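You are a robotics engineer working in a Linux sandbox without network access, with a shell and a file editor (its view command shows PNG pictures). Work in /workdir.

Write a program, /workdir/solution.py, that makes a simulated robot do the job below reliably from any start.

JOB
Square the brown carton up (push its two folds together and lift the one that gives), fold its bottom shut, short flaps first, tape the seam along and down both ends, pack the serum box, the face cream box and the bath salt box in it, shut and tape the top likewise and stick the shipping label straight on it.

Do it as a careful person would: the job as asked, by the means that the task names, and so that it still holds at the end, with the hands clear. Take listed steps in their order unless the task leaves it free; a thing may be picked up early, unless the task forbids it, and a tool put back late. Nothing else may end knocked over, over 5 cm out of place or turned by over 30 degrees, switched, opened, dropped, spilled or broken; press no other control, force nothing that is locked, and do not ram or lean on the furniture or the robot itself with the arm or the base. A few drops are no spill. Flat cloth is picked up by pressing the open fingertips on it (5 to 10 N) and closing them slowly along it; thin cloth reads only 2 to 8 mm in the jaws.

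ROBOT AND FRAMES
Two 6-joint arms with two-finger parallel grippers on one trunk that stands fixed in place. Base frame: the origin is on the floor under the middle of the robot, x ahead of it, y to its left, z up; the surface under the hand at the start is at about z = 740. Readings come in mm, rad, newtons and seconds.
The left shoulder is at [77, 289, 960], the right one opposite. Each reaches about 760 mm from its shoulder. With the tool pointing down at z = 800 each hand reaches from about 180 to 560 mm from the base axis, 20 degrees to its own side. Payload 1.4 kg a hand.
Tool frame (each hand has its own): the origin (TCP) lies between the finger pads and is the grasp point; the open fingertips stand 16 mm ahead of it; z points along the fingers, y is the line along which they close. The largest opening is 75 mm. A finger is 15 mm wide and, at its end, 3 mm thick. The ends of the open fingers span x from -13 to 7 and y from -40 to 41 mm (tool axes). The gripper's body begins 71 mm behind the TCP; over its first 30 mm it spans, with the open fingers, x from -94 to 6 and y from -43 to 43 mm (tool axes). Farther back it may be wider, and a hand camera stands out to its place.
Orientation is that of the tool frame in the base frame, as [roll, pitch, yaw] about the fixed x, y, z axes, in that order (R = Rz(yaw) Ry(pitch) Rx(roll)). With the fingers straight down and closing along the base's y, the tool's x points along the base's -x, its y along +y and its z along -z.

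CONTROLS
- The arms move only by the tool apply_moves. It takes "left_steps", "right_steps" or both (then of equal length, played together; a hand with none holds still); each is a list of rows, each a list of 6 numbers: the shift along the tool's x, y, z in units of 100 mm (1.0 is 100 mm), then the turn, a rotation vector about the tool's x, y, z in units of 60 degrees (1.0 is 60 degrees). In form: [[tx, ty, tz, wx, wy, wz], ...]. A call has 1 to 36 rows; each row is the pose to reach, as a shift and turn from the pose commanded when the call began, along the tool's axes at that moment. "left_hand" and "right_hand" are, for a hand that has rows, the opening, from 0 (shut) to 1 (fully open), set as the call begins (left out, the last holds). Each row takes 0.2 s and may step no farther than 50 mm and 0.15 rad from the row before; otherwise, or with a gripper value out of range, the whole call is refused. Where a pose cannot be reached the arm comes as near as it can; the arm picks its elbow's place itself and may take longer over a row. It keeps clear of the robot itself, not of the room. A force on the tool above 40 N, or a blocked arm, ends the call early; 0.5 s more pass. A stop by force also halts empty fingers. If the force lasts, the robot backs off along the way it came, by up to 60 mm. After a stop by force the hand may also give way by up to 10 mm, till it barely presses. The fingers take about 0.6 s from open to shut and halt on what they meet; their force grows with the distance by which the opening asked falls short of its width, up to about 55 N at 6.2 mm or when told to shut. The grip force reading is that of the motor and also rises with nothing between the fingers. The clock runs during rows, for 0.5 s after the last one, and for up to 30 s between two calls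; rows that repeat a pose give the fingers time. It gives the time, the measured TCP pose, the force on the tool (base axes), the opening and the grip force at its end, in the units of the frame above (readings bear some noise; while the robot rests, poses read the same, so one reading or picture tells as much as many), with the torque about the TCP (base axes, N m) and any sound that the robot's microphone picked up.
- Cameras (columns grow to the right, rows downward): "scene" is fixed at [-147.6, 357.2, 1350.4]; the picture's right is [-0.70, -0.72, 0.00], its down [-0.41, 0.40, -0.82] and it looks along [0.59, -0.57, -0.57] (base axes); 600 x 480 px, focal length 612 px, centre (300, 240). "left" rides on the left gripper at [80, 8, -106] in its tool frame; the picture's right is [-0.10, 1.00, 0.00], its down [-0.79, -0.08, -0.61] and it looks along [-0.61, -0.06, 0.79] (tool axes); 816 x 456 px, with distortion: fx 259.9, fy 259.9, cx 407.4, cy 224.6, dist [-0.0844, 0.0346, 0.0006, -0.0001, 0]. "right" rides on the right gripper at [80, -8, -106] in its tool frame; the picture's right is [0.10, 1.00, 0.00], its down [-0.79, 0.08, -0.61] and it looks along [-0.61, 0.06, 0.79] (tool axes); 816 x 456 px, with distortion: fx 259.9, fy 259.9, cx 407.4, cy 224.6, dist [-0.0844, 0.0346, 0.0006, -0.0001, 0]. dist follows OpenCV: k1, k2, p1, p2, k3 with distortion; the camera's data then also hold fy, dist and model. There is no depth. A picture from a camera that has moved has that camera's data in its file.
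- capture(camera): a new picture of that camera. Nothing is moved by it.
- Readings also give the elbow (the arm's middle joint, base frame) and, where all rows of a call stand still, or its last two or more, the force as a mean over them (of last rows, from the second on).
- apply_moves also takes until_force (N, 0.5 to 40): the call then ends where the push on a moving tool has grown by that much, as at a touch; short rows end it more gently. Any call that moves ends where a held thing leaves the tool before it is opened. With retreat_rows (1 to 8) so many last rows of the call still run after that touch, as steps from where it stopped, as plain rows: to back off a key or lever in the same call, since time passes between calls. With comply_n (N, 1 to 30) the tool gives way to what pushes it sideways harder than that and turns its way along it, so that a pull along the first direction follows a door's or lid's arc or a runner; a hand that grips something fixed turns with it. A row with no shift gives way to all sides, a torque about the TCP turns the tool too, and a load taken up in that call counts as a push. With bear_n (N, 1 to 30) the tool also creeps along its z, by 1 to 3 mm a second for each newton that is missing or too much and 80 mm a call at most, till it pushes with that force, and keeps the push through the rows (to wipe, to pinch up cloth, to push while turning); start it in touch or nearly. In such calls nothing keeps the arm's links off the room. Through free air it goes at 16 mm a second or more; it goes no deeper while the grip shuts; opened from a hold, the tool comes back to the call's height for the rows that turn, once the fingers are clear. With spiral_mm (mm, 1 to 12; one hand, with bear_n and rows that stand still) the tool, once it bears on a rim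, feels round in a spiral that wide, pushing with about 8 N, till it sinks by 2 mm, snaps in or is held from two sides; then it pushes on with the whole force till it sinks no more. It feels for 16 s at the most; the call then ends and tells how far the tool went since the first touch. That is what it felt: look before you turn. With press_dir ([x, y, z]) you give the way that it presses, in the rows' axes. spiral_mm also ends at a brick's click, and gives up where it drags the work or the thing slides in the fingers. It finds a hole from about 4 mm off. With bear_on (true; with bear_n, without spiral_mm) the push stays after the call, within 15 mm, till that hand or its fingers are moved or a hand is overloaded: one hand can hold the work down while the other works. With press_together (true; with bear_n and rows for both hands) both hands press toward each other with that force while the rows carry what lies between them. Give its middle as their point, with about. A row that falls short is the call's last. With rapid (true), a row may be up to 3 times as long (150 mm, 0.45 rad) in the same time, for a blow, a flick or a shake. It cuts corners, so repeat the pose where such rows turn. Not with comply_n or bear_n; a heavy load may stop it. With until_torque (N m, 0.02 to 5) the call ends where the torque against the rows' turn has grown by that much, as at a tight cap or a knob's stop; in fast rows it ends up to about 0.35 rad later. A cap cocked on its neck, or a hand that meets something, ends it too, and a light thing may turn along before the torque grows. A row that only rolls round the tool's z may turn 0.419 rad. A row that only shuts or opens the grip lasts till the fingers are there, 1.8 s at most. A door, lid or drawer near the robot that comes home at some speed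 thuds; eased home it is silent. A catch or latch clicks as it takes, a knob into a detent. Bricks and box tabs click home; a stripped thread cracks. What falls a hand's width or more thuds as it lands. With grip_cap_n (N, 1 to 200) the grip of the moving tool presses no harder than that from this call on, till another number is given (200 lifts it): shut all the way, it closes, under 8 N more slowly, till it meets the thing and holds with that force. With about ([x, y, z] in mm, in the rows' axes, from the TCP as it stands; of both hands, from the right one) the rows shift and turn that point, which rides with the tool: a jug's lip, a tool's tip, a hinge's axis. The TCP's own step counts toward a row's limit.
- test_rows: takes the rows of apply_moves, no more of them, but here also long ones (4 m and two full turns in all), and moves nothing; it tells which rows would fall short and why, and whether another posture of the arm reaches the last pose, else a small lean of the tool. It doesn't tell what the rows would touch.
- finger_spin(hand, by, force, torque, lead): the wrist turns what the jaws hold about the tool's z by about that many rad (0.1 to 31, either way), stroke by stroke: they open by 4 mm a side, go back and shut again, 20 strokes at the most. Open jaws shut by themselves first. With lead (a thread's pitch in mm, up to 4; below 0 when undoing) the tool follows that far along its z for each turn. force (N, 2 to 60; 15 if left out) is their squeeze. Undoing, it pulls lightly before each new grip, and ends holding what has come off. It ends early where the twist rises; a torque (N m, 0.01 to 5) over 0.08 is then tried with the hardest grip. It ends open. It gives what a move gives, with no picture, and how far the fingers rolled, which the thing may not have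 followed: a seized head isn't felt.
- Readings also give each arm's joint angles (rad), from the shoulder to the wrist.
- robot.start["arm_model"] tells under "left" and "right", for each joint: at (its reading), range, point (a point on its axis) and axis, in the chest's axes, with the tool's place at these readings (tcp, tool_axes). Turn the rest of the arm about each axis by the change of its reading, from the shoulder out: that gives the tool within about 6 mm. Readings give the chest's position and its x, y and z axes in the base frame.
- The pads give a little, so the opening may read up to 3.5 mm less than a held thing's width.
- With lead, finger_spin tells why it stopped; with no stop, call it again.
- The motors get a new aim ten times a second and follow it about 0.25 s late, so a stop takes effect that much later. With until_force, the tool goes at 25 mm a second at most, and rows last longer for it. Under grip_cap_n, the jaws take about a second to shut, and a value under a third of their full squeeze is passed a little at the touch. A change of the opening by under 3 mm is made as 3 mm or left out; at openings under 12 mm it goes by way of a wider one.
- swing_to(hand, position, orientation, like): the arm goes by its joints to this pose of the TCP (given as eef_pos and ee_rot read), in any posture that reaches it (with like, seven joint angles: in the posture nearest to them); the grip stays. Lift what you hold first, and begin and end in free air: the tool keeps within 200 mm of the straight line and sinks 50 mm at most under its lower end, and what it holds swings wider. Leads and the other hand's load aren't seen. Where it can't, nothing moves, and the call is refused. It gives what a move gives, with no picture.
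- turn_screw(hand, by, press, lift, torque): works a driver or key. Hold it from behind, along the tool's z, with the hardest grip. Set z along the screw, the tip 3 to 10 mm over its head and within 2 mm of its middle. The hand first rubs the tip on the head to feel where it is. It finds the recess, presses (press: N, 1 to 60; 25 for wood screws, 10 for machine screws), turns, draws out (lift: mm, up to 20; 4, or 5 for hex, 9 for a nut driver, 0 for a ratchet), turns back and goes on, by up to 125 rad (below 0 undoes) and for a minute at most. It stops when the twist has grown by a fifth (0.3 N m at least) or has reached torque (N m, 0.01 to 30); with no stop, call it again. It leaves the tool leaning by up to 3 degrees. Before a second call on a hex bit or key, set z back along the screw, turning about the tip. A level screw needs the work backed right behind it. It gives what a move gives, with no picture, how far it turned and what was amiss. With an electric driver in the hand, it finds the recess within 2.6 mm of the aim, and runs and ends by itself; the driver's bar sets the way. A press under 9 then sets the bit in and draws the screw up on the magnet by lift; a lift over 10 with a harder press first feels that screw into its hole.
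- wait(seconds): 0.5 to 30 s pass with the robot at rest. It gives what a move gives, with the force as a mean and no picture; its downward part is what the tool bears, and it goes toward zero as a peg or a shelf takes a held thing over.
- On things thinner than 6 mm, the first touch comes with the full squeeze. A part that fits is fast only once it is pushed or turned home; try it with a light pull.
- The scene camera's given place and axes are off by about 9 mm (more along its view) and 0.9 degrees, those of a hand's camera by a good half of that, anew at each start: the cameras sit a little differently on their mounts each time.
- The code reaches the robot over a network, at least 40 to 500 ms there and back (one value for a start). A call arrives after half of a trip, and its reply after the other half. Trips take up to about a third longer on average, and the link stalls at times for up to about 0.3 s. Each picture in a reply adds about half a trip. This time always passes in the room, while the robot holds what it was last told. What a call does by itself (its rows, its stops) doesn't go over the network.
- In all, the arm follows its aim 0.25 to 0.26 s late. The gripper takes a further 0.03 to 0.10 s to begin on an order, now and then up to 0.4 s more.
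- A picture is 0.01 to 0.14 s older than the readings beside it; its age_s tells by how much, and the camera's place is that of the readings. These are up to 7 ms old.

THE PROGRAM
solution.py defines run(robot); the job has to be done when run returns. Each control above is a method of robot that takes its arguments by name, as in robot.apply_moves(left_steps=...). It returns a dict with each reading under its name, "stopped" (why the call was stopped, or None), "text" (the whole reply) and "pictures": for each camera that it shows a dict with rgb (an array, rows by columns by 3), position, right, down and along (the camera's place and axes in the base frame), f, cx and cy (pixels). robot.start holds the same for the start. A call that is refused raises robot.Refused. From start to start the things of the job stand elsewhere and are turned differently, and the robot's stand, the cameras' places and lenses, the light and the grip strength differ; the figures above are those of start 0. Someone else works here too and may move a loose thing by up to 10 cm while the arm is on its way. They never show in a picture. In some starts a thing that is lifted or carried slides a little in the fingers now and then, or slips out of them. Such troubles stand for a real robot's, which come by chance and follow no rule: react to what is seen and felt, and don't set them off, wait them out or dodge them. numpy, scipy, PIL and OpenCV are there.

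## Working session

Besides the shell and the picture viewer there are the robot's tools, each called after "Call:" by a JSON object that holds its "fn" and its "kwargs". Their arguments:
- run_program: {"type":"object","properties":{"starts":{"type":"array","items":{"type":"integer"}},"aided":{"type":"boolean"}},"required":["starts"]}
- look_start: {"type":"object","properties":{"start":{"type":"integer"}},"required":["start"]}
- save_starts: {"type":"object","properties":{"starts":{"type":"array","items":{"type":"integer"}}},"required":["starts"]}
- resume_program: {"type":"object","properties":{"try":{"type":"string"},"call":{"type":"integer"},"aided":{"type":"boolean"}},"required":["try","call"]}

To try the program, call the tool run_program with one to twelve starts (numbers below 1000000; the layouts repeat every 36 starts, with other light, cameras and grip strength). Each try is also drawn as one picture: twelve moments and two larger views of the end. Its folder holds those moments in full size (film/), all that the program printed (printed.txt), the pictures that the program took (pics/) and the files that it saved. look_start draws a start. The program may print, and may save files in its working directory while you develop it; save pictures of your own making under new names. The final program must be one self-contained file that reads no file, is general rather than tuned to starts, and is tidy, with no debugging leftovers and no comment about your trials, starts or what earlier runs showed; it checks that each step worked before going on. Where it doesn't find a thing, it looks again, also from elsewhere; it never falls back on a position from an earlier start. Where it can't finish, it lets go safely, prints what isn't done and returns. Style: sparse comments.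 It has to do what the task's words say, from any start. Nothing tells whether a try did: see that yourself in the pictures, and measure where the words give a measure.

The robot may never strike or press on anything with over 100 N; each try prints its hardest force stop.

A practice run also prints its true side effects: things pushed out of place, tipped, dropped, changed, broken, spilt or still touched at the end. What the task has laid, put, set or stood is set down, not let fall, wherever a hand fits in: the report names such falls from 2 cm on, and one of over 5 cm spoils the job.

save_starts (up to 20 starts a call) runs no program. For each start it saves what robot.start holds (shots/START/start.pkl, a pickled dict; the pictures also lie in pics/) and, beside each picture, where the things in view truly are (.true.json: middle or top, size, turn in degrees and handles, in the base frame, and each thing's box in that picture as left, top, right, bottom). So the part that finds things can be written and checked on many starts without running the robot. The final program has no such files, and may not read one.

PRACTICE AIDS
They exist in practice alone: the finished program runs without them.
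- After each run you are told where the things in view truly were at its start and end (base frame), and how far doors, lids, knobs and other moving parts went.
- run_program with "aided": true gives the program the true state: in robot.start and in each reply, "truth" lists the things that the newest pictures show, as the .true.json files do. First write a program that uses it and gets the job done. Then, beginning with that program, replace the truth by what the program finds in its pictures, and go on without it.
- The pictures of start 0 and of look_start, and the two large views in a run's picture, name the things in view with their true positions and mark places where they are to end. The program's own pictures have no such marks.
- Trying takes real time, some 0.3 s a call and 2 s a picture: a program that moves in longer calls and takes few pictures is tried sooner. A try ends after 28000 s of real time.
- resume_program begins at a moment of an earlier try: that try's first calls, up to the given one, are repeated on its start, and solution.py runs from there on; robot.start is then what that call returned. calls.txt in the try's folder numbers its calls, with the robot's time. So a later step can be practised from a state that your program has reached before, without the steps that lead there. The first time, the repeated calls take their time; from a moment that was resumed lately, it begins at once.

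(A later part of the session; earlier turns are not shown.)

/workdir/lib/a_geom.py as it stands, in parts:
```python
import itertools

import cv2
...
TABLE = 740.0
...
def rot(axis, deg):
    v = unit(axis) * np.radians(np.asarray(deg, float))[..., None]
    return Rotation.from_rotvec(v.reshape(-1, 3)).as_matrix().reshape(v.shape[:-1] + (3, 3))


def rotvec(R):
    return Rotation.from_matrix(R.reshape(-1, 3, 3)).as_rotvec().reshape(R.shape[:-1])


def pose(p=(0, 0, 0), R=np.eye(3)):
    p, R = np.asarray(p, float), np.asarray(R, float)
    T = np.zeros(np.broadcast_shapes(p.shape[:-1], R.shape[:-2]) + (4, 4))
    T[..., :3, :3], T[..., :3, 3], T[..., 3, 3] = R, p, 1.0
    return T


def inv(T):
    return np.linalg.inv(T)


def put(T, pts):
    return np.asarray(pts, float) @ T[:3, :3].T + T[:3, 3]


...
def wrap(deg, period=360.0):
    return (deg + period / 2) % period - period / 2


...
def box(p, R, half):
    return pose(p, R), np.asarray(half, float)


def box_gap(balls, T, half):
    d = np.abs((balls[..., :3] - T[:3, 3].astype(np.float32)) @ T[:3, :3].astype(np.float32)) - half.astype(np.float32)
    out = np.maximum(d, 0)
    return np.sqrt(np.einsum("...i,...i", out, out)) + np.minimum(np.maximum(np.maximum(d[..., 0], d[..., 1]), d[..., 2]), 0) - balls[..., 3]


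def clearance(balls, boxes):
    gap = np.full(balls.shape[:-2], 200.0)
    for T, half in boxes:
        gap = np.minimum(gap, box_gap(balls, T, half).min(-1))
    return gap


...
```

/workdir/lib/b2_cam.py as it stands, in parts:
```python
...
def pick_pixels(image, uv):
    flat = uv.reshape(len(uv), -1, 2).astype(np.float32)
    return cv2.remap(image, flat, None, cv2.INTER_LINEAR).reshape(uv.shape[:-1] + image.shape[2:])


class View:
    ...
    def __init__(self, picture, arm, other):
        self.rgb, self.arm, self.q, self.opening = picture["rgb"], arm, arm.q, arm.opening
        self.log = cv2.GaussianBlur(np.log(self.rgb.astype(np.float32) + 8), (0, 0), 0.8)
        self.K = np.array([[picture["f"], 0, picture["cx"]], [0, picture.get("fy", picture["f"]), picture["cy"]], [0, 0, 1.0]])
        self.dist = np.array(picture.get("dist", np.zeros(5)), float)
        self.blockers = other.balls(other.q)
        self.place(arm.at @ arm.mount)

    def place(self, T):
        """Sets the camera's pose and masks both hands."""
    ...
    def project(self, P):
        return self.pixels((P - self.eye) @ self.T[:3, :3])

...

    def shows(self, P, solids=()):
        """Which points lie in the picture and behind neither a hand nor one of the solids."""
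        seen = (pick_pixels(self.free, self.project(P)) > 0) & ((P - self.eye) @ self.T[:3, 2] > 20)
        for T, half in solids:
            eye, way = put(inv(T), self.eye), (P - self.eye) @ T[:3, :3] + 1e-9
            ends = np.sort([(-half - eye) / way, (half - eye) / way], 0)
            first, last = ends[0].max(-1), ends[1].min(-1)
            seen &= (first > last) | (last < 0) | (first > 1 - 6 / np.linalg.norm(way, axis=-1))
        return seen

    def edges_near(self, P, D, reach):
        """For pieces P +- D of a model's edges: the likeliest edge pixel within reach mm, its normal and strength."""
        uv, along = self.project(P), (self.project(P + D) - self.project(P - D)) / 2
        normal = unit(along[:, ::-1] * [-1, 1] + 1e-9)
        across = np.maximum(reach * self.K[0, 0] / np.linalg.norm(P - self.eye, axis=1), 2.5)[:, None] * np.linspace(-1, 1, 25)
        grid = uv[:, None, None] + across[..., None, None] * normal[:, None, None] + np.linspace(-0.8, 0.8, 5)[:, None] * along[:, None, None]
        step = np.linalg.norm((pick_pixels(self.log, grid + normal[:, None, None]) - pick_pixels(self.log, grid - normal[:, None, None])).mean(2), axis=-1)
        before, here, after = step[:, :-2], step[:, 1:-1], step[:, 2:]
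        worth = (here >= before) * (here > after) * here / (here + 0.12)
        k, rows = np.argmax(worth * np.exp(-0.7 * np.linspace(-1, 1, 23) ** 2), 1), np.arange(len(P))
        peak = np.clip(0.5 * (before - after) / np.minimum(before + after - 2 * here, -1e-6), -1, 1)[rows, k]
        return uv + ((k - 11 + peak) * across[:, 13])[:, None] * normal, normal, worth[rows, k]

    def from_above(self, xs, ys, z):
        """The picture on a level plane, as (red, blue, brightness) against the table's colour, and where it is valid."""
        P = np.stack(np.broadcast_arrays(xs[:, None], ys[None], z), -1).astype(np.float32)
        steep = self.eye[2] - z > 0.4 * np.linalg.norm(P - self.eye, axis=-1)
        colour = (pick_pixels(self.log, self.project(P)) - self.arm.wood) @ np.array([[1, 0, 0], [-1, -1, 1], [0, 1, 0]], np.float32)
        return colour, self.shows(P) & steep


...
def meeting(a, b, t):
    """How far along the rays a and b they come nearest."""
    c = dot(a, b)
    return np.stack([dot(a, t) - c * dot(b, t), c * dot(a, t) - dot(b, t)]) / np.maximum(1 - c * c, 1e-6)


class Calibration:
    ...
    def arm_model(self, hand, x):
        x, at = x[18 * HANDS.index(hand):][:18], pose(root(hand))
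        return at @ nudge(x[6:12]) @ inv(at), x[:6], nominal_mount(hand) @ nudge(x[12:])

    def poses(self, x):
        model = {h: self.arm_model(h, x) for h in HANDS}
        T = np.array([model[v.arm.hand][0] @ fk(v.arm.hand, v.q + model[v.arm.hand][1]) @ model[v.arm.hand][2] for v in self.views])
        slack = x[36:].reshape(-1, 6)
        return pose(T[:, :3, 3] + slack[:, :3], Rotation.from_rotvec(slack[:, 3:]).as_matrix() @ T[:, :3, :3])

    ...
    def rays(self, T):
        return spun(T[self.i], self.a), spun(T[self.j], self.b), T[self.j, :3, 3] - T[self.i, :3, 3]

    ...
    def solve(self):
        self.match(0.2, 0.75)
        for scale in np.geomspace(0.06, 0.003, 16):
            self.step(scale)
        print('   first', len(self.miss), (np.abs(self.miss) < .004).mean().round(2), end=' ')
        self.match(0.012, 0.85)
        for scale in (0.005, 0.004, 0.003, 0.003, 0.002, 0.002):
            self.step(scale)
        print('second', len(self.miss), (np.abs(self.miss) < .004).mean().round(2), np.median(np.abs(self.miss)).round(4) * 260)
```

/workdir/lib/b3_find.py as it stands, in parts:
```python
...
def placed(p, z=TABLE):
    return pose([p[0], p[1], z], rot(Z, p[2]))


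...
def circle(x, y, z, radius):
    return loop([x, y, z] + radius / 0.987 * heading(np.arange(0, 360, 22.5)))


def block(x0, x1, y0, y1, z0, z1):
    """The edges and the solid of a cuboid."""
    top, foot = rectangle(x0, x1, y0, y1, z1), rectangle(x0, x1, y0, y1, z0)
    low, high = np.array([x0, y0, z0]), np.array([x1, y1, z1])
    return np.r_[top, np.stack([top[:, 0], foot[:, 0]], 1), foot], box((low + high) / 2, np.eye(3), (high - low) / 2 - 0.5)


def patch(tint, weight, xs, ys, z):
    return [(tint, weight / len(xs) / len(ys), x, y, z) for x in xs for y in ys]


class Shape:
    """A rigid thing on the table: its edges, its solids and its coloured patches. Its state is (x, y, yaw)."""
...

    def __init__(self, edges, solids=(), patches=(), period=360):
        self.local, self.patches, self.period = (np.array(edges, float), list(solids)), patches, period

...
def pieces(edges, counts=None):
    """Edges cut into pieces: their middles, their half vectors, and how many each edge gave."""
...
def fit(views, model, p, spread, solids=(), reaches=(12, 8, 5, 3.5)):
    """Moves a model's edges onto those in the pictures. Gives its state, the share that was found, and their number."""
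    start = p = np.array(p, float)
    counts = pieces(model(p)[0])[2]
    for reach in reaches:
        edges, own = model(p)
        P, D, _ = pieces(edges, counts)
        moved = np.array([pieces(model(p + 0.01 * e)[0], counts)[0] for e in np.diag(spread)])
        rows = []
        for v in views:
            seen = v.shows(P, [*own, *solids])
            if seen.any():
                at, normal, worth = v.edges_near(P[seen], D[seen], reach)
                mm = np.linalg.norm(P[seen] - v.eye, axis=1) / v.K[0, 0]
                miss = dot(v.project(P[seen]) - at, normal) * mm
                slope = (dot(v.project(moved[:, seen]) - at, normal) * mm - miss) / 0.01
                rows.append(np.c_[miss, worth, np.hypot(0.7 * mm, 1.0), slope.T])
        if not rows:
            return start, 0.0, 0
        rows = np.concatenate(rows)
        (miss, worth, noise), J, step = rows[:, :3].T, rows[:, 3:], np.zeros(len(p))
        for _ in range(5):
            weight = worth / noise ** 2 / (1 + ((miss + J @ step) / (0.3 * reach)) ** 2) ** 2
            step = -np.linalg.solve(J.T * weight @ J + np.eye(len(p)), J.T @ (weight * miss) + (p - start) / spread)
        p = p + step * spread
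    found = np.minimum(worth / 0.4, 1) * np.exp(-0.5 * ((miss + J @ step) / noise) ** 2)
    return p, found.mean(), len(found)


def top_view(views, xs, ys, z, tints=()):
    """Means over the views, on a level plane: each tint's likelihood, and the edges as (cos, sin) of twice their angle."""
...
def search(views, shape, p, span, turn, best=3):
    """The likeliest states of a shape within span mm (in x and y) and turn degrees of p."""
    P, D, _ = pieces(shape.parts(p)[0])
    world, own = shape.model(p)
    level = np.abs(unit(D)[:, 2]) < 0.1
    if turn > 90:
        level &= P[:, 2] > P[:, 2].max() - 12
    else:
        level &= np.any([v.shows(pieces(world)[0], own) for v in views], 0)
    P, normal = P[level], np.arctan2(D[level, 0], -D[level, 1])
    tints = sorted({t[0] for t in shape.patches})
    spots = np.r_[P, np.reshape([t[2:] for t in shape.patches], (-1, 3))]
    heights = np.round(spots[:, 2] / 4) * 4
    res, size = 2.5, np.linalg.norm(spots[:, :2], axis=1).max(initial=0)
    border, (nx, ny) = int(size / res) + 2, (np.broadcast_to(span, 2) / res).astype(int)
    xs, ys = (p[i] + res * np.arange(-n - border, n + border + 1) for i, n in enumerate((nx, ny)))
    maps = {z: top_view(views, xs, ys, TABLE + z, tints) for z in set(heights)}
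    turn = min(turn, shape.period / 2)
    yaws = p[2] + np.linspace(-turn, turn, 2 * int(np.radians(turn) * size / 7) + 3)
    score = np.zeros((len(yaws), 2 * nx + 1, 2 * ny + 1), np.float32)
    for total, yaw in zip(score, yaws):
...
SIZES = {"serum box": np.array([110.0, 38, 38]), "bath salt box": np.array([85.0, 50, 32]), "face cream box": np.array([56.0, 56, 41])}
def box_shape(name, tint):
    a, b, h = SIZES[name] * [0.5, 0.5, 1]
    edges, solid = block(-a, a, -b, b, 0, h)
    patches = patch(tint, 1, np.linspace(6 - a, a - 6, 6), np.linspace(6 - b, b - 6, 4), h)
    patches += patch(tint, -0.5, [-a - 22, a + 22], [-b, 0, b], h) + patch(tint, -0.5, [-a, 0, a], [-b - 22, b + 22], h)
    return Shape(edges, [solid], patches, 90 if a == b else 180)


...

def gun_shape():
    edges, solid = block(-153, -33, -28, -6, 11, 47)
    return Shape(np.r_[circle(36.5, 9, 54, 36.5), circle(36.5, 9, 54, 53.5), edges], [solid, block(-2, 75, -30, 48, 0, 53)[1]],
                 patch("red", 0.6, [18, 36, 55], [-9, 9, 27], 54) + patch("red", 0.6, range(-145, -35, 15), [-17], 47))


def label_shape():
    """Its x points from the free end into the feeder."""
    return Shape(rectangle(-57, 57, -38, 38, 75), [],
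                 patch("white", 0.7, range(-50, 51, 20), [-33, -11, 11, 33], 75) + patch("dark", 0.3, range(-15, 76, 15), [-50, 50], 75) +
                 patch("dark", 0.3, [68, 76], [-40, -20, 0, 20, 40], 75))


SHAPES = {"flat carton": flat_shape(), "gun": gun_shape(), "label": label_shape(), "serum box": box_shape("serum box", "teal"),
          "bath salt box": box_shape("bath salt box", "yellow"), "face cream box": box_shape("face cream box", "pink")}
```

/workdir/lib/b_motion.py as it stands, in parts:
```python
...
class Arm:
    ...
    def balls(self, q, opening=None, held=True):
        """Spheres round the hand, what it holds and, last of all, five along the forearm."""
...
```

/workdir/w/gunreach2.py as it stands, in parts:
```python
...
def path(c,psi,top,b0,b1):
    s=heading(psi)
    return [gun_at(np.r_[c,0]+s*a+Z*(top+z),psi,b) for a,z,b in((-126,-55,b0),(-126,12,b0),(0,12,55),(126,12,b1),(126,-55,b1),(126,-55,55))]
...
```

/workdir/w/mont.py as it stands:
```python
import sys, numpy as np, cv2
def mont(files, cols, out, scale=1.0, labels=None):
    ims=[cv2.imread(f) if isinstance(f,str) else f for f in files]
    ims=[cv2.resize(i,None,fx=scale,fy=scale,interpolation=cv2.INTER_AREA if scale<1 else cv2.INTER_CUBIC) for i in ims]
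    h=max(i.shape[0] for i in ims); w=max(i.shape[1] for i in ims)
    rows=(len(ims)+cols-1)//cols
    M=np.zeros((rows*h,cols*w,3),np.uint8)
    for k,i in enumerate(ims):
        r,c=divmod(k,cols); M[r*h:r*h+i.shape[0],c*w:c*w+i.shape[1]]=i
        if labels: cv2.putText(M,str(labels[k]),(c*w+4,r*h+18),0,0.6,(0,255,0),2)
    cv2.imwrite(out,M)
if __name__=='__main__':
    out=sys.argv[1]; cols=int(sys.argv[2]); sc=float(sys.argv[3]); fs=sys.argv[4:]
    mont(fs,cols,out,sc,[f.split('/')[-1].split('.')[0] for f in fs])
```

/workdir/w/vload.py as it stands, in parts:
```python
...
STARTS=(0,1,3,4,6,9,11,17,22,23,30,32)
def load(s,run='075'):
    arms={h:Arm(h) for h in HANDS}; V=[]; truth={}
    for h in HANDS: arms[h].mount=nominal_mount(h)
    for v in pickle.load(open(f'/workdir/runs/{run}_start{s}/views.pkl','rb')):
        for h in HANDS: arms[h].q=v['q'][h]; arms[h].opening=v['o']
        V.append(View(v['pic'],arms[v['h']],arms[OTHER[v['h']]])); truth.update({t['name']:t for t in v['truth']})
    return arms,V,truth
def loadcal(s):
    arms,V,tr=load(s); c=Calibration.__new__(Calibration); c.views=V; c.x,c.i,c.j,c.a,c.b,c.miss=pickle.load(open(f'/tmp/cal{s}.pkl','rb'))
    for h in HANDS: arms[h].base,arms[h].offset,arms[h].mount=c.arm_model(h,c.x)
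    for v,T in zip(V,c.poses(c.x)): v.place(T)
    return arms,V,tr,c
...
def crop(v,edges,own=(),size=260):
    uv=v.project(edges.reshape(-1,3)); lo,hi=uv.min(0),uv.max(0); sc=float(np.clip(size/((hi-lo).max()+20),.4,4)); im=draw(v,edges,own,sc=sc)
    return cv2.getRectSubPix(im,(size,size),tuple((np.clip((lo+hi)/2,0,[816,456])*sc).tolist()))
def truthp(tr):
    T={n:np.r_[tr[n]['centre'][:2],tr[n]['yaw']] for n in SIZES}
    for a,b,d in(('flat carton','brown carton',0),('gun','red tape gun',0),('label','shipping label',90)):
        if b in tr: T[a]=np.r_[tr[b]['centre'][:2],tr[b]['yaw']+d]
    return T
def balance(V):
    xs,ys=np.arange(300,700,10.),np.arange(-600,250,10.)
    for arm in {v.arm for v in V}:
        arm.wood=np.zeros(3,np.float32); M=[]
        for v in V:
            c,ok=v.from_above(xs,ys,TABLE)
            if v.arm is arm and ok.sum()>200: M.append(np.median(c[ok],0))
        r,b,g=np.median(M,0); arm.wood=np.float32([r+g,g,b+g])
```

View /workdir/w/a.png

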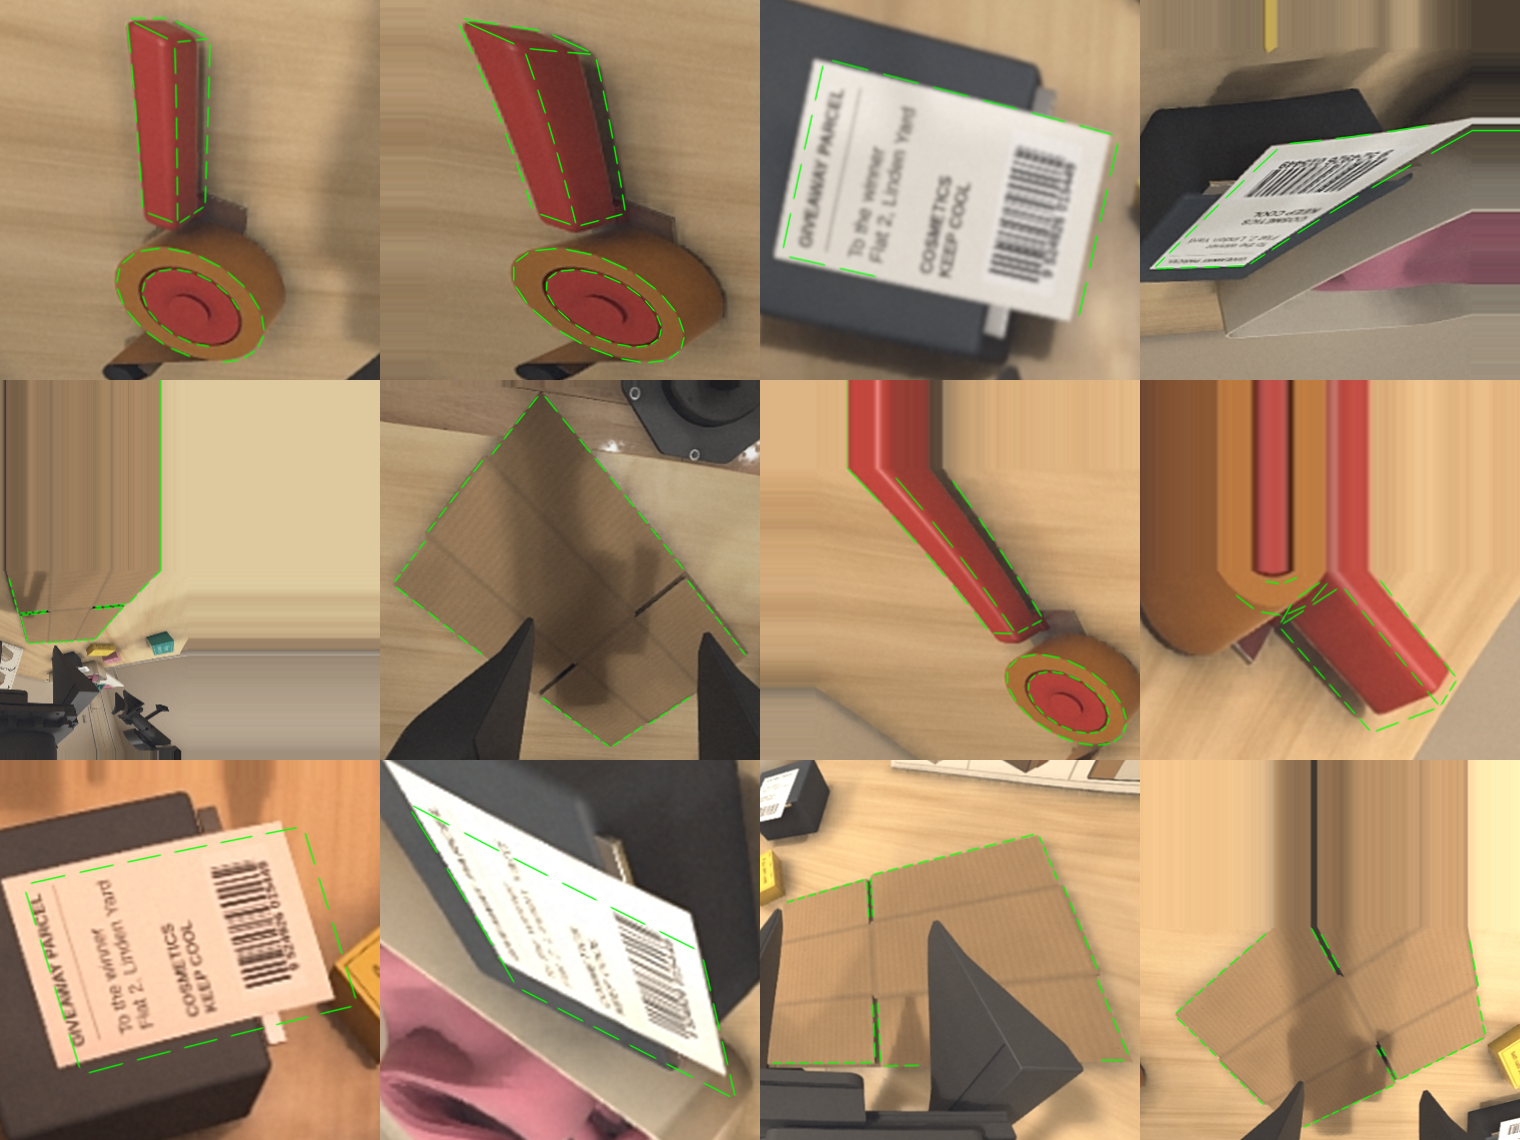

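```bash
cd /workdir; python - <<'E'
s=open('lib/b2_cam.py').read()
s=s.replace('''    def shows(self''','''    def without_print(self):
        plain = copy.copy(self)
        plain.log = cv2.morphologyEx(self.log, cv2.MORPH_CLOSE, cv2.getStructuringElement(cv2.MORPH_ELLIPSE, (9, 9)))
        return plain

    def shows(self''')
s=s.replace("""        print('   first', len(self.miss), (np.abs(self.miss) < .004).mean().round(2), end=' ')
""","").replace("""        print('second', len(self.miss), (np.abs(self.miss) < .004).mean().round(2), np.median(np.abs(self.miss)).round(4) * 260)
""","""
    def apply(self, level=np.eye(4)):
        \"\"\"Hands the result, moved by level, to the arms and views. Gives the points that were seen well.\"\"\"
        T = level @ self.poses(self.x)
        for view, camera in zip(self.views, T):
            base, view.arm.offset, view.arm.mount = self.arm_model(view.arm.hand, self.x)
            view.arm.base = level @ base
            view.place(camera)
        a, b, t = self.rays(T)
        far = meeting(a, b, t)
        good = (np.abs(self.miss) < 0.003) & (far.min(0) > 60) & (far.max(0) < 3000 * np.linalg.norm(np.cross(a, b), axis=1))
        return (T[self.i, :3, 3] + far[0][:, None] * a)[good]
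""")
open('lib/b2_cam.py','w').write(s)
s=open('lib/a_geom.py').read().replace("import itertools\n","import copy\nimport itertools\n"); open('lib/a_geom.py','w').write(s)
s=open('lib/b3_find.py').read()
s=s.replace("heights = np.round(spots[:, 2] / 4) * 4","heights = spots[:, 2].max() - 10 * np.round((spots[:, 2].max() - spots[:, 2]) / 10 - 0.25)")
s=s.replace("""patch("dark", 0.3, range(-15, 76, 15), [-50, 50], 75) +
                 patch("dark", 0.3, [68, 76], [-40, -20, 0, 20, 40], 75))""","""patch("dark", 0.3, range(-15, 16, 15), [-48, 48], 75), 180)""")
s+='''
SURVEY = np.radians([[-18, 8, 90, 77, 88, -18], [48, -7, 147, 45, 145, -54], [15, 44, 69, 69, 125, -108], [19, 2, 125, 33, 59, -100],
                     [-53, 3, 141, 49, 27, 103], [5, 43, 74, 64, 55, 109], [27, -7, 155, -26, 88, 99], [3, 14, 80, 64, 91, 3],
                     [28, 17, 79, 73, 96, 28]])
OUTLINES = {"flat carton": ([75, 0, 6], [185, 126, 6]), "gun": ([0, 0, 28], [155, 65, 28]), "label": ([14, 0, 38], [74, 60, 38]),
            **{name: (size * Z / 2, size / 2) for name, size in SIZES.items()}}


def outline(name, p):
    middle, half = OUTLINES[name]
    return placed(p) @ pose(middle), np.array(half, float)


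def find(views, name, near, span, turn, solids=()):
    """A thing's state, and how well the pictures bear it out."""
    shape = SHAPES[name]
    views = [v.without_print() for v in views] if name == "label" else views
    p, score = search(views, shape, np.array(near, float), span, turn, 1)[0]
    p, share, count = fit(views, shape.model, p, shape.spread, solids, (7, 5, 3.5, 3.5))
    if name == "label":
        p[2] = wrap(p[2], 180)
    return p, share, count, score


def balance(views):
    """Takes each camera's colour of the table."""
    xs, ys = np.arange(300, 700, 10.0), np.arange(-500, 200, 10.0)
    for arm in {v.arm for v in views}:
        seen = [colour[valid] for colour, valid in (v.from_above(xs, ys, TABLE) for v in views if v.arm is arm)]
        red, blue, green = np.median([np.median(c, 0) for c in seen if len(c) > 100], 0)
        arm.wood = arm.wood + np.float32([red + green, green, blue + green])


def levelling(views, places):
    """The move of the whole calibration that puts the things on a level table at its height."""
    tilt = lambda x: pose([450, -150, TABLE + x[0]], rot(X, x[1]) @ rot(Y, x[2])) @ pose([-450, 150, -TABLE])

    def model(x):
        parts = [SHAPES[name].model(p) for name, p in zip(places, x[3:].reshape(-1, 3))]
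        return put(tilt(x), np.concatenate([e for e, _ in parts])), [(tilt(x) @ T, half) for _, solids in parts for T, half in solids]

    x = fit(views, model, np.r_[0, 0, 0, np.ravel(list(places.values()))], np.r_[8, 0.6, 0.6, [10] * 3 * len(places)], (), (10, 7, 5, 3.5, 3.5))[0]
    return inv(tilt(x))


def front_edge(views):
    """The table's edge toward the robot: its x at y = 0, and its direction."""
    xs, ys = np.arange(120, 380, 2.0), np.arange(-600, 300, 2.0)
    across = top_view(views, xs, ys, TABLE)[0]
    slopes = np.linspace(-0.06, 0.06, 25)
    score = np.array([pick_pixels(across, np.stack(np.broadcast_arrays(np.arange(len(ys)), np.arange(len(xs))[:, None] + k * ys / 2), -1)).mean(1) for k in slopes])
    k, i = np.unravel_index(score.argmax(), score.shape)
    return xs[i], slopes[k], score.max()


def clutter(views, cloud, known, edge):
    """Boxes round whatever else stands on the table."""
    res = 5.0
    xs, ys = np.arange(edge + 20, 1000, res), np.arange(-750, 600, res)
    tiles = [v.from_above(xs, ys, TABLE + 10) for v in views]
    odd = sum(valid * (np.linalg.norm(c[..., :2], axis=-1) > 0.13) for c, valid in tiles) / (sum(valid for _, valid in tiles) + 0.5) > 0.6
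    cells = np.stack(np.broadcast_arrays(xs[:, None], ys[None], TABLE + 5, 25.0), -1)[..., None, :]
    odd = cv2.morphologyEx((odd & (clearance(cells, known) > 0)).astype(np.uint8), cv2.MORPH_OPEN, np.ones((3, 3)))
    count, labels = cv2.connectedComponents(cv2.morphologyEx(odd, cv2.MORPH_CLOSE, np.ones((5, 5))))
    boxes = []
    for k in range(1, count):
        if (labels == k).sum() * res ** 2 > 9000:
            (x, y), size, yaw = cv2.minAreaRect(cells[labels == k][:, 0, :2].astype(np.float32))
            T, half = box([x, y, TABLE], rot(Z, yaw), np.r_[np.array(size) / 2 + 5, 400])
            heights = cloud[box_gap(np.c_[cloud, 0 * cloud[:, 0]], T, half) < 0, 2] - TABLE
            half[2] = max(90, 1.3 * np.percentile(heights, 90) if len(heights) > 20 else 0)
            boxes.append((T, half))
    return boxes
'''
open('lib/b3_find.py','w').write(s)
s=open('w/vload.py').read(); s=s[:s.index('def balance')]; open('w/vload.py','w').write(s)
E
cat > w/tfind.py <<'E'
import sys; sys.path.insert(0,'/workdir/w')
from vload import *
for s in map(int,sys.argv[1:]):
    arms,V,tr,c=loadcal(s); t=time.time(); balance(V); T=truthp(tr)
    F={n:find(V,n,[450,-150,0],(260,560),180) for n in SHAPES}; t1=time.time()
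    L=levelling([v for v in V],{n:f[0] for n,f in F.items() if n!='label'}); cloud=c.apply(L)
    F={n:find(V,n,f[0],15,5) for n,f in F.items()}
    edge=front_edge(V); cl=clutter(V,cloud,[outline(n,f[0]) for n,f in F.items()],edge[0])
    A=np.array([F[n][0][:2] for n in T]); Bt=np.array([T[n][:2] for n in T]); a,b=A-A.mean(0),Bt-Bt.mean(0)
    th=np.degrees(np.arctan2((a[:,0]*b[:,1]-a[:,1]*b[:,0]).sum(),(a*b).sum())); a=a@rot(Z,th)[:2,:2].T
    print(s,round(t1-t),round(time.time()-t1),'lev',(put(L,[450,-150,740])[2]-740).round(1),np.degrees(rotvec(L[:3,:3]))[:2],'gauge',(Bt.mean(0)-A.mean(0)).round(),th.round(1),'scale',(np.sqrt((a*a).sum()/(b*b).sum())).round(4),'edge',edge[0],np.degrees(edge[1]).round(1),round(float(edge[2]),2))
    print('   ',' '.join(f"{n.split()[0][:4]}{np.r_[a[i]-b[i],wrap(F[n][0][2]+th-T[n][2],SHAPES[n].period)].round(1)} q{F[n][1]:.2f} s{F[n][3]:.1f}" for i,n in enumerate(T)))
    pickle.dump(dict(F=F,L=L,cl=cl,edge=edge,T=T),open(f'/tmp/found{s}.pkl','wb'))
E
export OMP_NUM_THREADS=1; python w/tfind.py 0 1 3 4 6 9 > /tmp/o1 & python w/tfind.py 11 17 22 23 30 32 >/tmp/o2; wait; cat /tmp/o1 /tmp/o2
```

```text
0 13 3 lev 1.2 [0.3  0.05] gauge [15.  6.] 1.2 scale 0.996 edge 232.0 1.4 0.39
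    seru[-0.7  0.1 -0.5] q0.67 s1.0 bath[ 0.2 -0.9 -0.6] q0.72 s1.2 face[ 0.1 -0.1 -0.5] q0.72 s1.1 flat[ 0.5 -2.4 -0. ] q0.65 s0.4 gun[ 0.   4.  -3.5] q0.47 s1.4 labe[ 0.  -0.7 -0.3] q0.69 s1.4Traceback (most recent call last):
  File "/workdir/w/tfind.py", line 7, in <module>
    F={n:find(V,n,f[0],15,5) for n,f in F.items()}
         ~~~~^^^^^^^^^^^^^^^
  File "/workdir/lib/b3_find.py", line 190, in find
    p, score = search(views, shape, np.array(near, float), span, turn, 1)[0]
               ~~~~~~^^^^^^^^^^^^^^^^^^^^^^^^^^^^^^^^^^^^^^^^^^^^^^^^^^^^
  File "/workdir/lib/b3_find.py", line 113, in search
    level &= np.any([v.shows(pieces(world)[0], own) for v in views], 0)
ValueError: operands could not be broadcast together with shapes (68,) (70,) (68,) 
Traceback (most recent call last):
  File "/workdir/w/tfind.py", line 7, in <module>
    F={n:find(V,n,f[0],15,5) for n,f in F.items()}
         ~~~~^^^^^^^^^^^^^^^
  File "/workdir/lib/b3_find.py", line 190, in find
    p, score = search(views, shape, np.array(near, float), span, turn, 1)[0]
               ~~~~~~^^^^^^^^^^^^^^^^^^^^^^^^^^^^^^^^^^^^^^^^^^^^^^^^^^^^
  File "/workdir/lib/b3_find.py", line 113, in search
    level &= np.any([v.shows(pieces(world)[0], own) for v in views], 0)
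ValueError: operands could not be broadcast together with shapes (68,) (72,) (68,) 
```

```bash
cd /workdir; python - <<'E'
s=open('lib/b2_cam.py').read()
a=s.index('    def without_print'); b=s.index('    def edges_near')
s=s[:a]+'''    def filtered(self, kind):
        """The view without dark print ("plain"), or with colour alone ("tint"), which shows only outlines."""
        view = copy.copy(self)
        if kind == "plain":
            view.log = cv2.morphologyEx(self.log, cv2.MORPH_CLOSE, cv2.getStructuringElement(cv2.MORPH_ELLIPSE, (9, 9)))
        if kind == "tint":
            view.log, view.outlines = 1.5 * (self.log - self.log.mean(-1, keepdims=True)), True
        return view

    def shows(self, P, solids=(), own=()):
        """Which points lie in the picture and behind neither a hand nor a solid."""
        seen = (pick_pixels(self.free, self.project(P)) > 0) & ((P - self.eye) @ self.T[:3, 2] > 20)
        for i, (T, half) in enumerate([*own, *solids]):
            eye, way = put(inv(T), self.eye), (P - self.eye) @ T[:3, :3] + 1e-9
            ends = np.sort([(-half - eye) / way, (half - eye) / way], 0)
            first, last = ends[0].max(-1), ends[1].min(-1)
            behind = (first > 1 - 6 / np.linalg.norm(way, axis=-1)) & (i >= len(own) or not self.outlines)
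            seen &= (first > last) | (last < 0) | behind
        return seen

'''+s[b:]
s=s.replace("        self.blockers = other.balls(other.q)\n","        self.blockers, self.outlines = other.balls(other.q), False\n")
open('lib/b2_cam.py','w').write(s)
s=open('lib/b3_find.py').read()
s=s.replace("seen = v.shows(P, [*own, *solids])","seen = v.shows(P, solids, own)")
s=s.replace("    world, own = shape.model(p)\n","").replace("np.any([v.shows(pieces(world)[0], own) for v in views], 0)","np.any([v.shows(put(placed(p), P), shape.model(p)[1]) for v in views], 0)")
s=s.replace("def __init__(self, edges, solids=(), patches=(), period=360):\n        self.local, self.patches, self.period = (np.array(edges, float), list(solids)), patches, period",
"def __init__(self, edges, solids=(), patches=(), period=360, look=None):\n        self.local, self.patches, self.period, self.look = (np.array(edges, float), list(solids)), patches, period, look")
s=s.replace("90 if a == b else 180)",'90 if a == b else 180, "tint")').replace("[solid, block(-2, 75, -30, 48, 0, 53)[1]],","[solid],").replace("[-17], 47))",'[-17], 47), 360, "tint")').replace("[-48, 48], 75), 180)",'[-48, 48], 75), 180, "plain")')
s=s.replace("""    views = [v.without_print() for v in views] if name == "label" else views
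    p, score = search(views, shape, np.array(near, float), span, turn, 1)[0]
    p, share, count = fit(views, shape.model, p, shape.spread, solids, (7, 5, 3.5, 3.5))
""","""    plain = [v.filtered(shape.look) for v in views]
    p, score = search(views if shape.look == "tint" else plain, shape, np.array(near, float), span, turn, 1)[0]
    p, share, count = fit(plain, shape.model, p, shape.spread, solids, (10, 7, 5, 3.5))
""")
open('lib/b3_find.py','w').write(s)
E
export OMP_NUM_THREADS=1; python w/tfind.py 0 1 3 4 6 9 > /tmp/o1 & python w/tfind.py 11 17 22 23 30 32 >/tmp/o2; wait; cat /tmp/o1 /tmp/o2
```

```text
0 16 4 lev 1.2 [0.3  0.04] gauge [15.  6.] 1.3 scale 0.9949 edge 232.0 1.4 0.39
    seru[-1.  -0.3 -0.2] q0.53 s1.0 bath[ 0.5 -1.2 -0.4] q0.67 s1.2 face[ 0.1 -0.2  0.1] q0.76 s1.1 flat[ 0.9 -2.5  0.1] q0.65 s0.4 gun[-0.3  4.8 -4. ] q0.46 s1.4 labe[-0.1 -0.6 -0.2] q0.69 s1.4
1 13 3 lev 4.9 [ 0.25 -0.49] gauge [15.  3.] 1.1 scale 0.9935 edge 280.0 0.9 0.46
    seru[ 0.4 -1.   0.9] q0.57 s1.0 bath[-1.2 -1.7 -0.1] q0.67 s1.1 face[-0.5 -1.1 -0.7] q0.70 s1.1 flat[ 1.5 -0.9  0.7] q0.71 s0.4 gun[-0.8  4.9 -5.4] q0.43 s1.3 labe[ 0.6 -0.2  0.2] q0.65 s1.3
3 14 3 lev 1.0 [ 0.22 -0.07] gauge [5. 5.] 0.9 scale 0.997 edge 292.0 0.9 0.51
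    seru[-0.1 -0.3 -0.2] q0.60 s0.9 bath[ 0.4 -0.3 -0.7] q0.75 s1.2 face[-0.6 -0.8 -0.4] q0.72 s1.1 flat[ 0.4 -0.2 -0.4] q0.70 s0.4 gun[-0.5  2.1 -0.2] q0.51 s1.4 labe[ 0.3 -0.5  0.7] q0.59 s1.3
4 17 5 lev -0.4 [ 0.3  -0.24] gauge [10.  5.] 0.8 scale 1.0051 edge 186.0 1.1 0.34
    seru[-1.2  0.5  0.5] q0.64 s1.0 bath[ 0.1 -0.2 -0.6] q0.76 s1.2 face[-0.1  1.   0.3] q0.78 s1.1 flat[ 0.4 -0.8 -0.4] q0.67 s0.4 labe[ 0.7 -0.4 -0.7] q0.71 s1.3
6 14 3 lev 4.6 [ 0.17 -0.46] gauge [-3. -6.] -0.7 scale 1.0019 edge 194.0 -0.9 0.33
    seru[-0.7 -0.3 -0.2] q0.66 s1.0 bath[-0.1 -0.2 -0.1] q0.77 s1.1 face[ 0.2  0.9 -0.5] q0.81 s1.1 flat[-0.5 -0.7 -0.3] q0.68 s0.4 gun[ 0.2 -0.3 -1. ] q0.47 s1.4 labe[1.  0.6 0.8] q0.76 s1.3
9 15 4 lev 2.6 [-0.04 -0.27] gauge [ 10. -10.] -0.9 scale 0.9978 edge 284.0 -1.1 0.48
    seru[-0.1 -0.4 -0.5] q0.58 s0.9 bath[-0.4 -1.5  0.8] q0.75 s1.2 face[-0.8  0.1  0.1] q0.77 s1.1 flat[ 0.5 -0.7  0.2] q0.68 s0.4 gun[-0.8  2.3 -5.8] q0.47 s1.3 labe[1.7 0.2 0.1] q0.69 s1.3
11 16 4 lev 2.7 [-0.01 -0.01] gauge [-0. -7.] -0.9 scale 1.0015 edge 244.0 -0.9 0.47
    seru[-0.3  0.3  0.3] q0.59 s0.9 bath[ 0.2 -1.1 -0.1] q0.69 s1.2 face[ 0.6  1.1 -0.1] q0.84 s1.2 flat[ 0.  -0.3  0.3] q0.67 s0.4 labe[-0.5  0.1  0.2] q0.74 s1.4
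17 14 3 lev 5.5 [ 0.31 -0.57] gauge [ 3. -1.] 0.4 scale 0.9989 edge 292.0 0.3 0.5
    seru[-0.3 -0.3 -0.2] q0.62 s0.9 bath[ 0.3  0.2 -0.3] q0.77 s1.2 face[-0.4  0.6 -0.3] q0.72 s1.2 flat[ 0.7 -1.8  0.2] q0.70 s0.4 gun[-0.5  1.8 -2.2] q0.47 s1.3 labe[ 0.3 -0.4  0. ] q0.68 s1.3
22 15 5 lev 4.7 [ 0.17 -0.34] gauge [  2. -10.] -0.8 scale 0.9966 edge 292.0 -1.1 0.49
    seru[-1.1 -0.7  0.6] q0.61 s0.9 bath[ 0.  -0.5  0.5] q0.71 s1.1 face[-0.4 -0.9 -0.1] q0.76 s1.1 flat[ 0.6 -0.6 -0.4] q0.68 s0.4 gun[-0.6  2.9 -0.4] q0.44 s1.3 labe[ 1.4 -0.3  0.6] q0.68 s1.4
23 17 5 lev 4.8 [ 0.37 -1.11] gauge [1. 0.] 0.3 scale 1.0037 edge 194.0 0.0 0.29
    seru[-1.2  1.7  0.4] q0.69 s1.0 bath[-0.1 -0.4  0.7] q0.73 s1.1 face[ 0.4  0.6 -0.6] q0.79 s1.1 flat[ 1.3 -0.9 -0.1] q0.68 s0.4 labe[-0.4 -0.9 -0.4] q0.51 s1.2
30 13 4 lev 4.2 [ 0.2  -0.07] gauge [-5. -3.] 0.3 scale 1.0041 edge 250.0 0.0 0.42
    seru[-1.3  0.9 -0.9] q0.55 s0.9 bath[0.  0.4 0.2] q0.61 s1.2 face[ 0.1  1.6 -0.2] q0.73 s1.1 flat[ 0.4 -1.6 -0.1] q0.57 s0.4 gun[-0.1 -1.6  0.3] q0.38 s1.3 labe[ 1.   0.4 -2.3] q0.52 s1.2
32 14 4 lev 1.3 [0.15 0.12] gauge [ 4. 10.] 1.6 scale 0.9954 edge 340.0 1.4 0.52
    seru[ 0.4 -1.3 -0. ] q0.62 s0.9 bath[0.9 0.1 0.6] q0.71 s1.2 face[-0.1 -0.2  0.1] q0.79 s1.2 flat[ 0.9 -0.5  0.2] q0.75 s0.4 gun[-0.5  2.8 -2.4] q0.49 s1.5 labe[-1.7 -0.8  0.3] q0.78 s1.3
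```

```bash
cd /workdir; cat > /tmp/a.py <<'E'
import sys; sys.path.insert(0,'/workdir/w')
from vload import *
ims=[]
for s in (9,1,3,0):
    arms,V,tr,c=loadcal(s); D=pickle.load(open(f'/tmp/found{s}.pkl','rb')); c.apply(D['L']); print(tr['red tape gun'])
    e,own=SHAPES['gun'].model(D['F']['gun'][0]); P=pieces(e)[0]
    W=sorted(V,key=lambda v:-v.shows(P).sum()/np.linalg.norm(v.eye-P.mean(0)))
    ims+=[crop(v,e,own,380) for v in W[:2]]
mont(ims,4,'/workdir/w/a.png')
E
python /tmp/a.py
```

```text
{'name': 'red tape gun', 'centre': [524.0, -491.0, 769.0], 'size': [307.0, 125.0, 58.0], 'yaw': 15.0, 'tilt': 0, 'foot_top_z': [740.0, 798.0], 'handles': [[438.0, -533.0, 769.0]]}
{'name': 'red tape gun', 'centre': [493.0, -529.0, 769.0], 'size': [307.0, 125.0, 58.0], 'yaw': 16.0, 'tilt': 0, 'foot_top_z': [740.0, 798.0], 'handles': [[408.0, -571.0, 769.0]]}
{'name': 'red tape gun', 'centre': [537.0, -618.0, 769.0], 'size': [307.0, 125.0, 58.0], 'yaw': 12.0, 'tilt': 0, 'foot_top_z': [740.0, 798.0], 'handles': [[449.0, -655.0, 769.0]]}
{'name': 'red tape gun', 'centre': [443.0, -662.0, 769.0], 'size': [307.0, 125.0, 58.0], 'yaw': -20.0, 'tilt': 0, 'foot_top_z': [740.0, 798.0], 'handles': [[349.0, -647.0, 769.0]]}
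```

View /workdir/w/a.png

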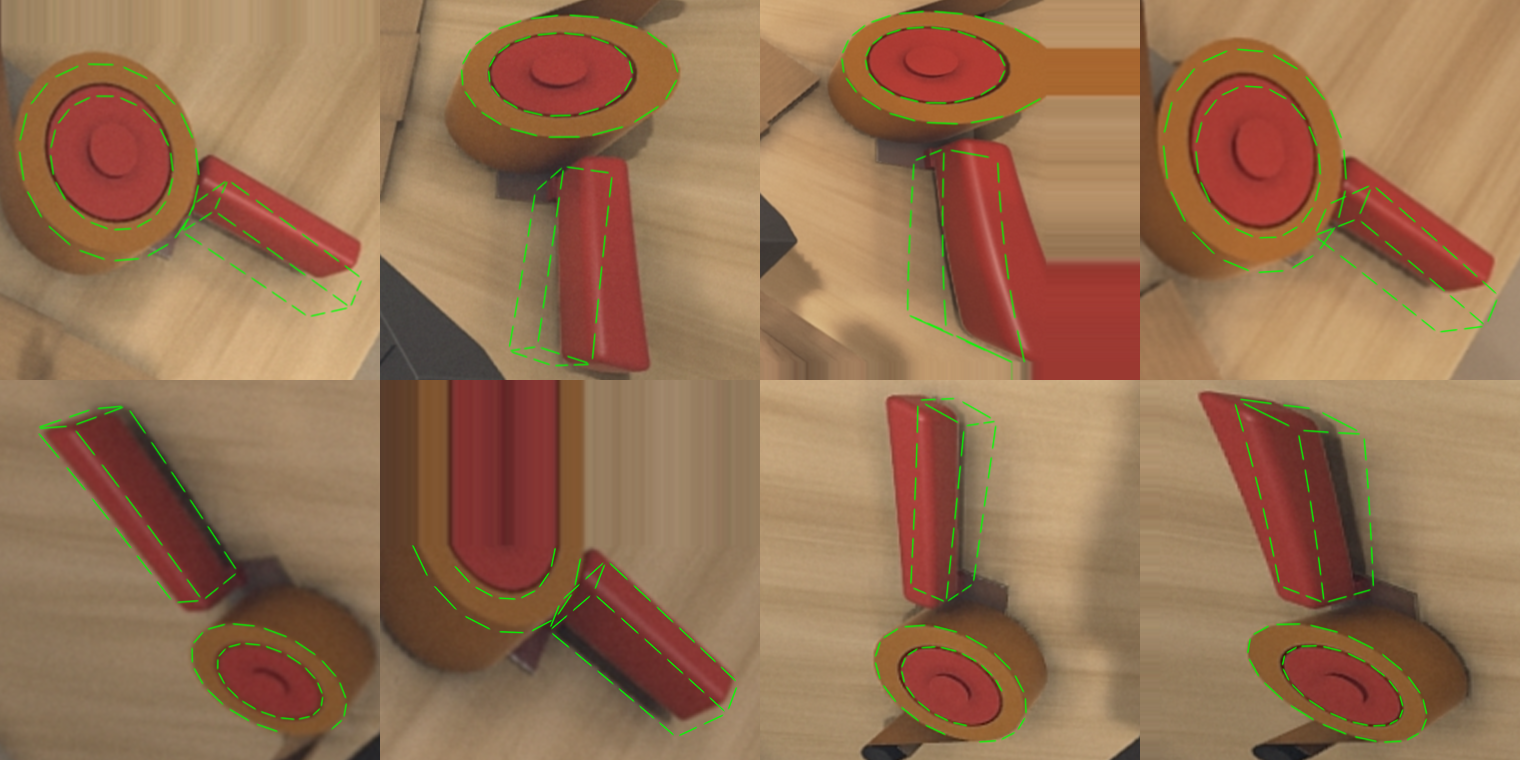

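```bash
cd /workdir; cat >> w/vload.py <<'E'
def aligned(s):
    """calibrated views in the truth's frame"""
    arms,V,tr,c=loadcal(s); D=pickle.load(open(f'/tmp/found{s}.pkl','rb')); T=D['T']; N=[n for n in T if n!='gun']
    A=np.array([D['F'][n][0][:2] for n in N]); Bt=np.array([T[n][:2] for n in N]); a,b=A-A.mean(0),Bt-Bt.mean(0)
    th=np.degrees(np.arctan2((a[:,0]*b[:,1]-a[:,1]*b[:,0]).sum(),(a*b).sum()))
    G=pose(np.r_[Bt.mean(0),0],rot(Z,th))@pose(np.r_[-A.mean(0),0]); balance(V); cloud=c.apply(G@D['L'])
    return arms,V,T,cloud
E
cat > /tmp/a.py <<'E'
import sys; sys.path.insert(0,'/workdir/w')
from vload import *
W=[]
for s in (0,1,3,6,9,17,22,30,32):
    arms,V,T,_=aligned(s); sh=SHAPES['gun']; U=[v.filtered('tint') for v in V]
    p=fit(U,sh.model,T['gun'],sh.spread,(),(5,4,3.5))[0]; print(s,p-T['gun'])
    for v in U:
        v.T=inv(placed(T['gun']*.5+.5*p))@v.T; v.eye=v.T[:3,3]
        if np.linalg.norm(v.eye)<520: W.append(v)
def model(x):
    e,so=block(*x[6:12]); return np.r_[circle(x[0],x[1],x[2],x[3]),circle(x[0],x[1],x[4],x[5]),e],[so]
print(fit(W,model,[36.5,9,54,36.5,54,53.5,-153,-33,-28,-6,11,47],np.full(12,5.),(),(5,4,3.5,3,3,3)))
E
python /tmp/a.py
```

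```text
0 [-1.48  2.4   0.1 ]
1 [0.6  0.1  1.23]
3 [-1.08  2.33 -0.16]
6 [ 0.77 -0.58 -0.67]
9 [-0.76 -0.52 -0.  ]
17 [-0.52  0.84  0.18]
22 [-0.21  0.3   0.53]
30 [ 0.38 -0.66  0.58]
32 [-0.93  1.71 -0.93]
(array([  38.11,    6.56,   50.91,   37.22,   50.46,   54.45, -151.57,  -32.3 ,  -29.24,   -6.  ,   12.54,   45.26]), np.float64(0.49150575536109303), 1661)
```

```bash
cd /workdir; python - <<'E'
s=open('lib/b3_find.py').read()
a=s.index('def gun_shape'); b=s.index('def label_shape')
s=s[:a]+'''def gun_shape():
    edges, solid = block(-152, -32.5, -28.5, -6, 12.5, 45.5)
    patches = patch("red", 0.6, [18, 37, 56], [-11, 8, 27], 52) + patch("red", 0.6, range(-145, -35, 15), [-25, -9], 29)
    return Shape(np.r_[circle(37.3, 7.8, 52, 37), circle(37.3, 7.8, 52, 54), edges], [solid],
                 patches + patch("red", -0.5, range(-145, -35, 15), [-45, 11], 29), 360, "tint")


'''+s[b:]
open('lib/b3_find.py','w').write(s)
E
cat > /tmp/a.py <<'E'
import sys; sys.path.insert(0,'/workdir/w')
from vload import *
ims=[]
for s in STARTS:
    arms,V,T,cloud=aligned(s); t=time.time(); r=find(V,'gun',[450,-500,0],(200,260),180); T.setdefault('gun',r[0]); print(s,r[0].round(),r[0]-T['gun'],np.round(r[1:],2),end=' ')
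    edge=front_edge(V); known=[outline(n,p) for n,p in T.items()]; cl=clutter(V,cloud,known,edge[0]); print(edge[0],[(b[0][:2,3].round(),b[1].round()) for b in cl])
    xs,ys=np.arange(1000,100,-3.),np.arange(600,-800,-3.); O=[v.from_above(xs,ys,745) for v in V]
    c=sum(c*ok[...,None] for c,ok in O)/(sum(ok for c,ok in O)[...,None]+1e-3); im=np.clip(np.exp(np.stack([c[...,1]+c[...,2],c[...,2],c[...,0]+c[...,2]],-1))*[110,150,180],0,255).astype(np.uint8)
    for B,col in((known,(0,160,0)),(cl,(0,0,255))):
        for Tb,h in B:
            P=put(Tb,[[a*h[0],b*h[1],0] for a,b in((1,1),(1,-1),(-1,-1),(-1,1))]); cv2.polylines(im,[np.c_[(600-P[:,1])/3,(1000-P[:,0])/3].astype(np.int32)],True,col)
    ims.append(im)
    pickle.dump(dict(T=T,edge=edge[0],cl=cl),open(f'/workdir/w/layout{s}.pkl','wb'))
mont(ims,3,'/workdir/w/a.png',1,STARTS)
E
python /tmp/a.py
```

```text
0 [ 442. -660.  -20.] [-0.91  2.08  0.11] [  0.54 300.     1.27] 244.0 [(array([764., 362.]), array([238., 240., 135.])), (array([ 839., -435.]), array([285., 165., 199.]))]
1 [ 492. -527.   16.] [-1.45  2.38  0.23] [  0.49 490.     1.28] 294.0 [(array([784., 425.]), array([220., 175., 127.])), (array([ 896., -251.]), array([135., 228., 218.]))]
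3 [ 538. -619.   15.] [ 0.57 -0.76  2.56] [  0.53 396.     1.33] 294.0 [(array([786., 357.]), array([242., 217., 123.])), (array([ 884., -402.]), array([262., 120., 216.]))]
4 [ 380. -638.  -25.] [0. 0. 0.] [  0.53 305.     1.32] 194.0 [(array([744., 355.]), array([245., 260., 125.])), (array([ 803., -436.]), array([178., 317., 185.]))]
6 [ 434. -607.  -11.] [-0.9  -1.72  3.31] [  0.5  316.     1.27] 194.0 [(array([736., 358.]), array([242., 248., 108.])), (array([ 829., -498.]), array([258., 175., 213.]))]
9 [ 524. -493.   17.] [ 0.32 -1.76  1.8 ] [  0.54 575.     1.28] 294.0 [(array([784., 458.]), array([142., 220., 114.])), (array([ 874., -120.]), array([220., 130., 219.]))]
11 [ 503. -706.   25.] [0. 0. 0.] [  0.55 275.     1.19] 244.0 [(array([764., 352.]), array([247., 240., 123.])), (array([ 859., -463.]), array([151., 282., 237.]))]
17 [ 509. -601.   29.] [ 0.43 -0.7   2.36] [  0.53 406.     1.29] 294.0 [(array([786., 398.]), array([202., 218., 130.])), (array([ 881., -365.]), array([143., 257., 215.]))]
22 [ 531. -568.   -6.] [-0.77  2.03  0.07] [  0.47 453.     1.31] 294.0 [(array([784., 360.]), array([220., 240., 106.])), (array([ 889., -238.]), array([222., 136., 226.]))]
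23 [ 415. -705.    3.] [0. 0. 0.] [  0.54 209.     1.16] 196.0 [(array([741., 305.]), array([295., 260., 111.])), (array([ 826., -418.]), array([288., 175., 206.]))]
30 [ 503. -483.   20.] [-0.5  -3.24 -0.29] [  0.47 553.     1.29] 244.0 [(array([761., 457.]), array([242., 142., 120.])), (array([ 860., -230.]), array([155., 242., 201.]))]
32 [ 545. -522.   -1.] [-0.98  1.88 -0.79] [  0.54 515.     1.39] 344.0 [(array([806., 422.]), array([197., 177., 114.])), (array([ 892., -192.]), array([228., 112., 209.]))]
```

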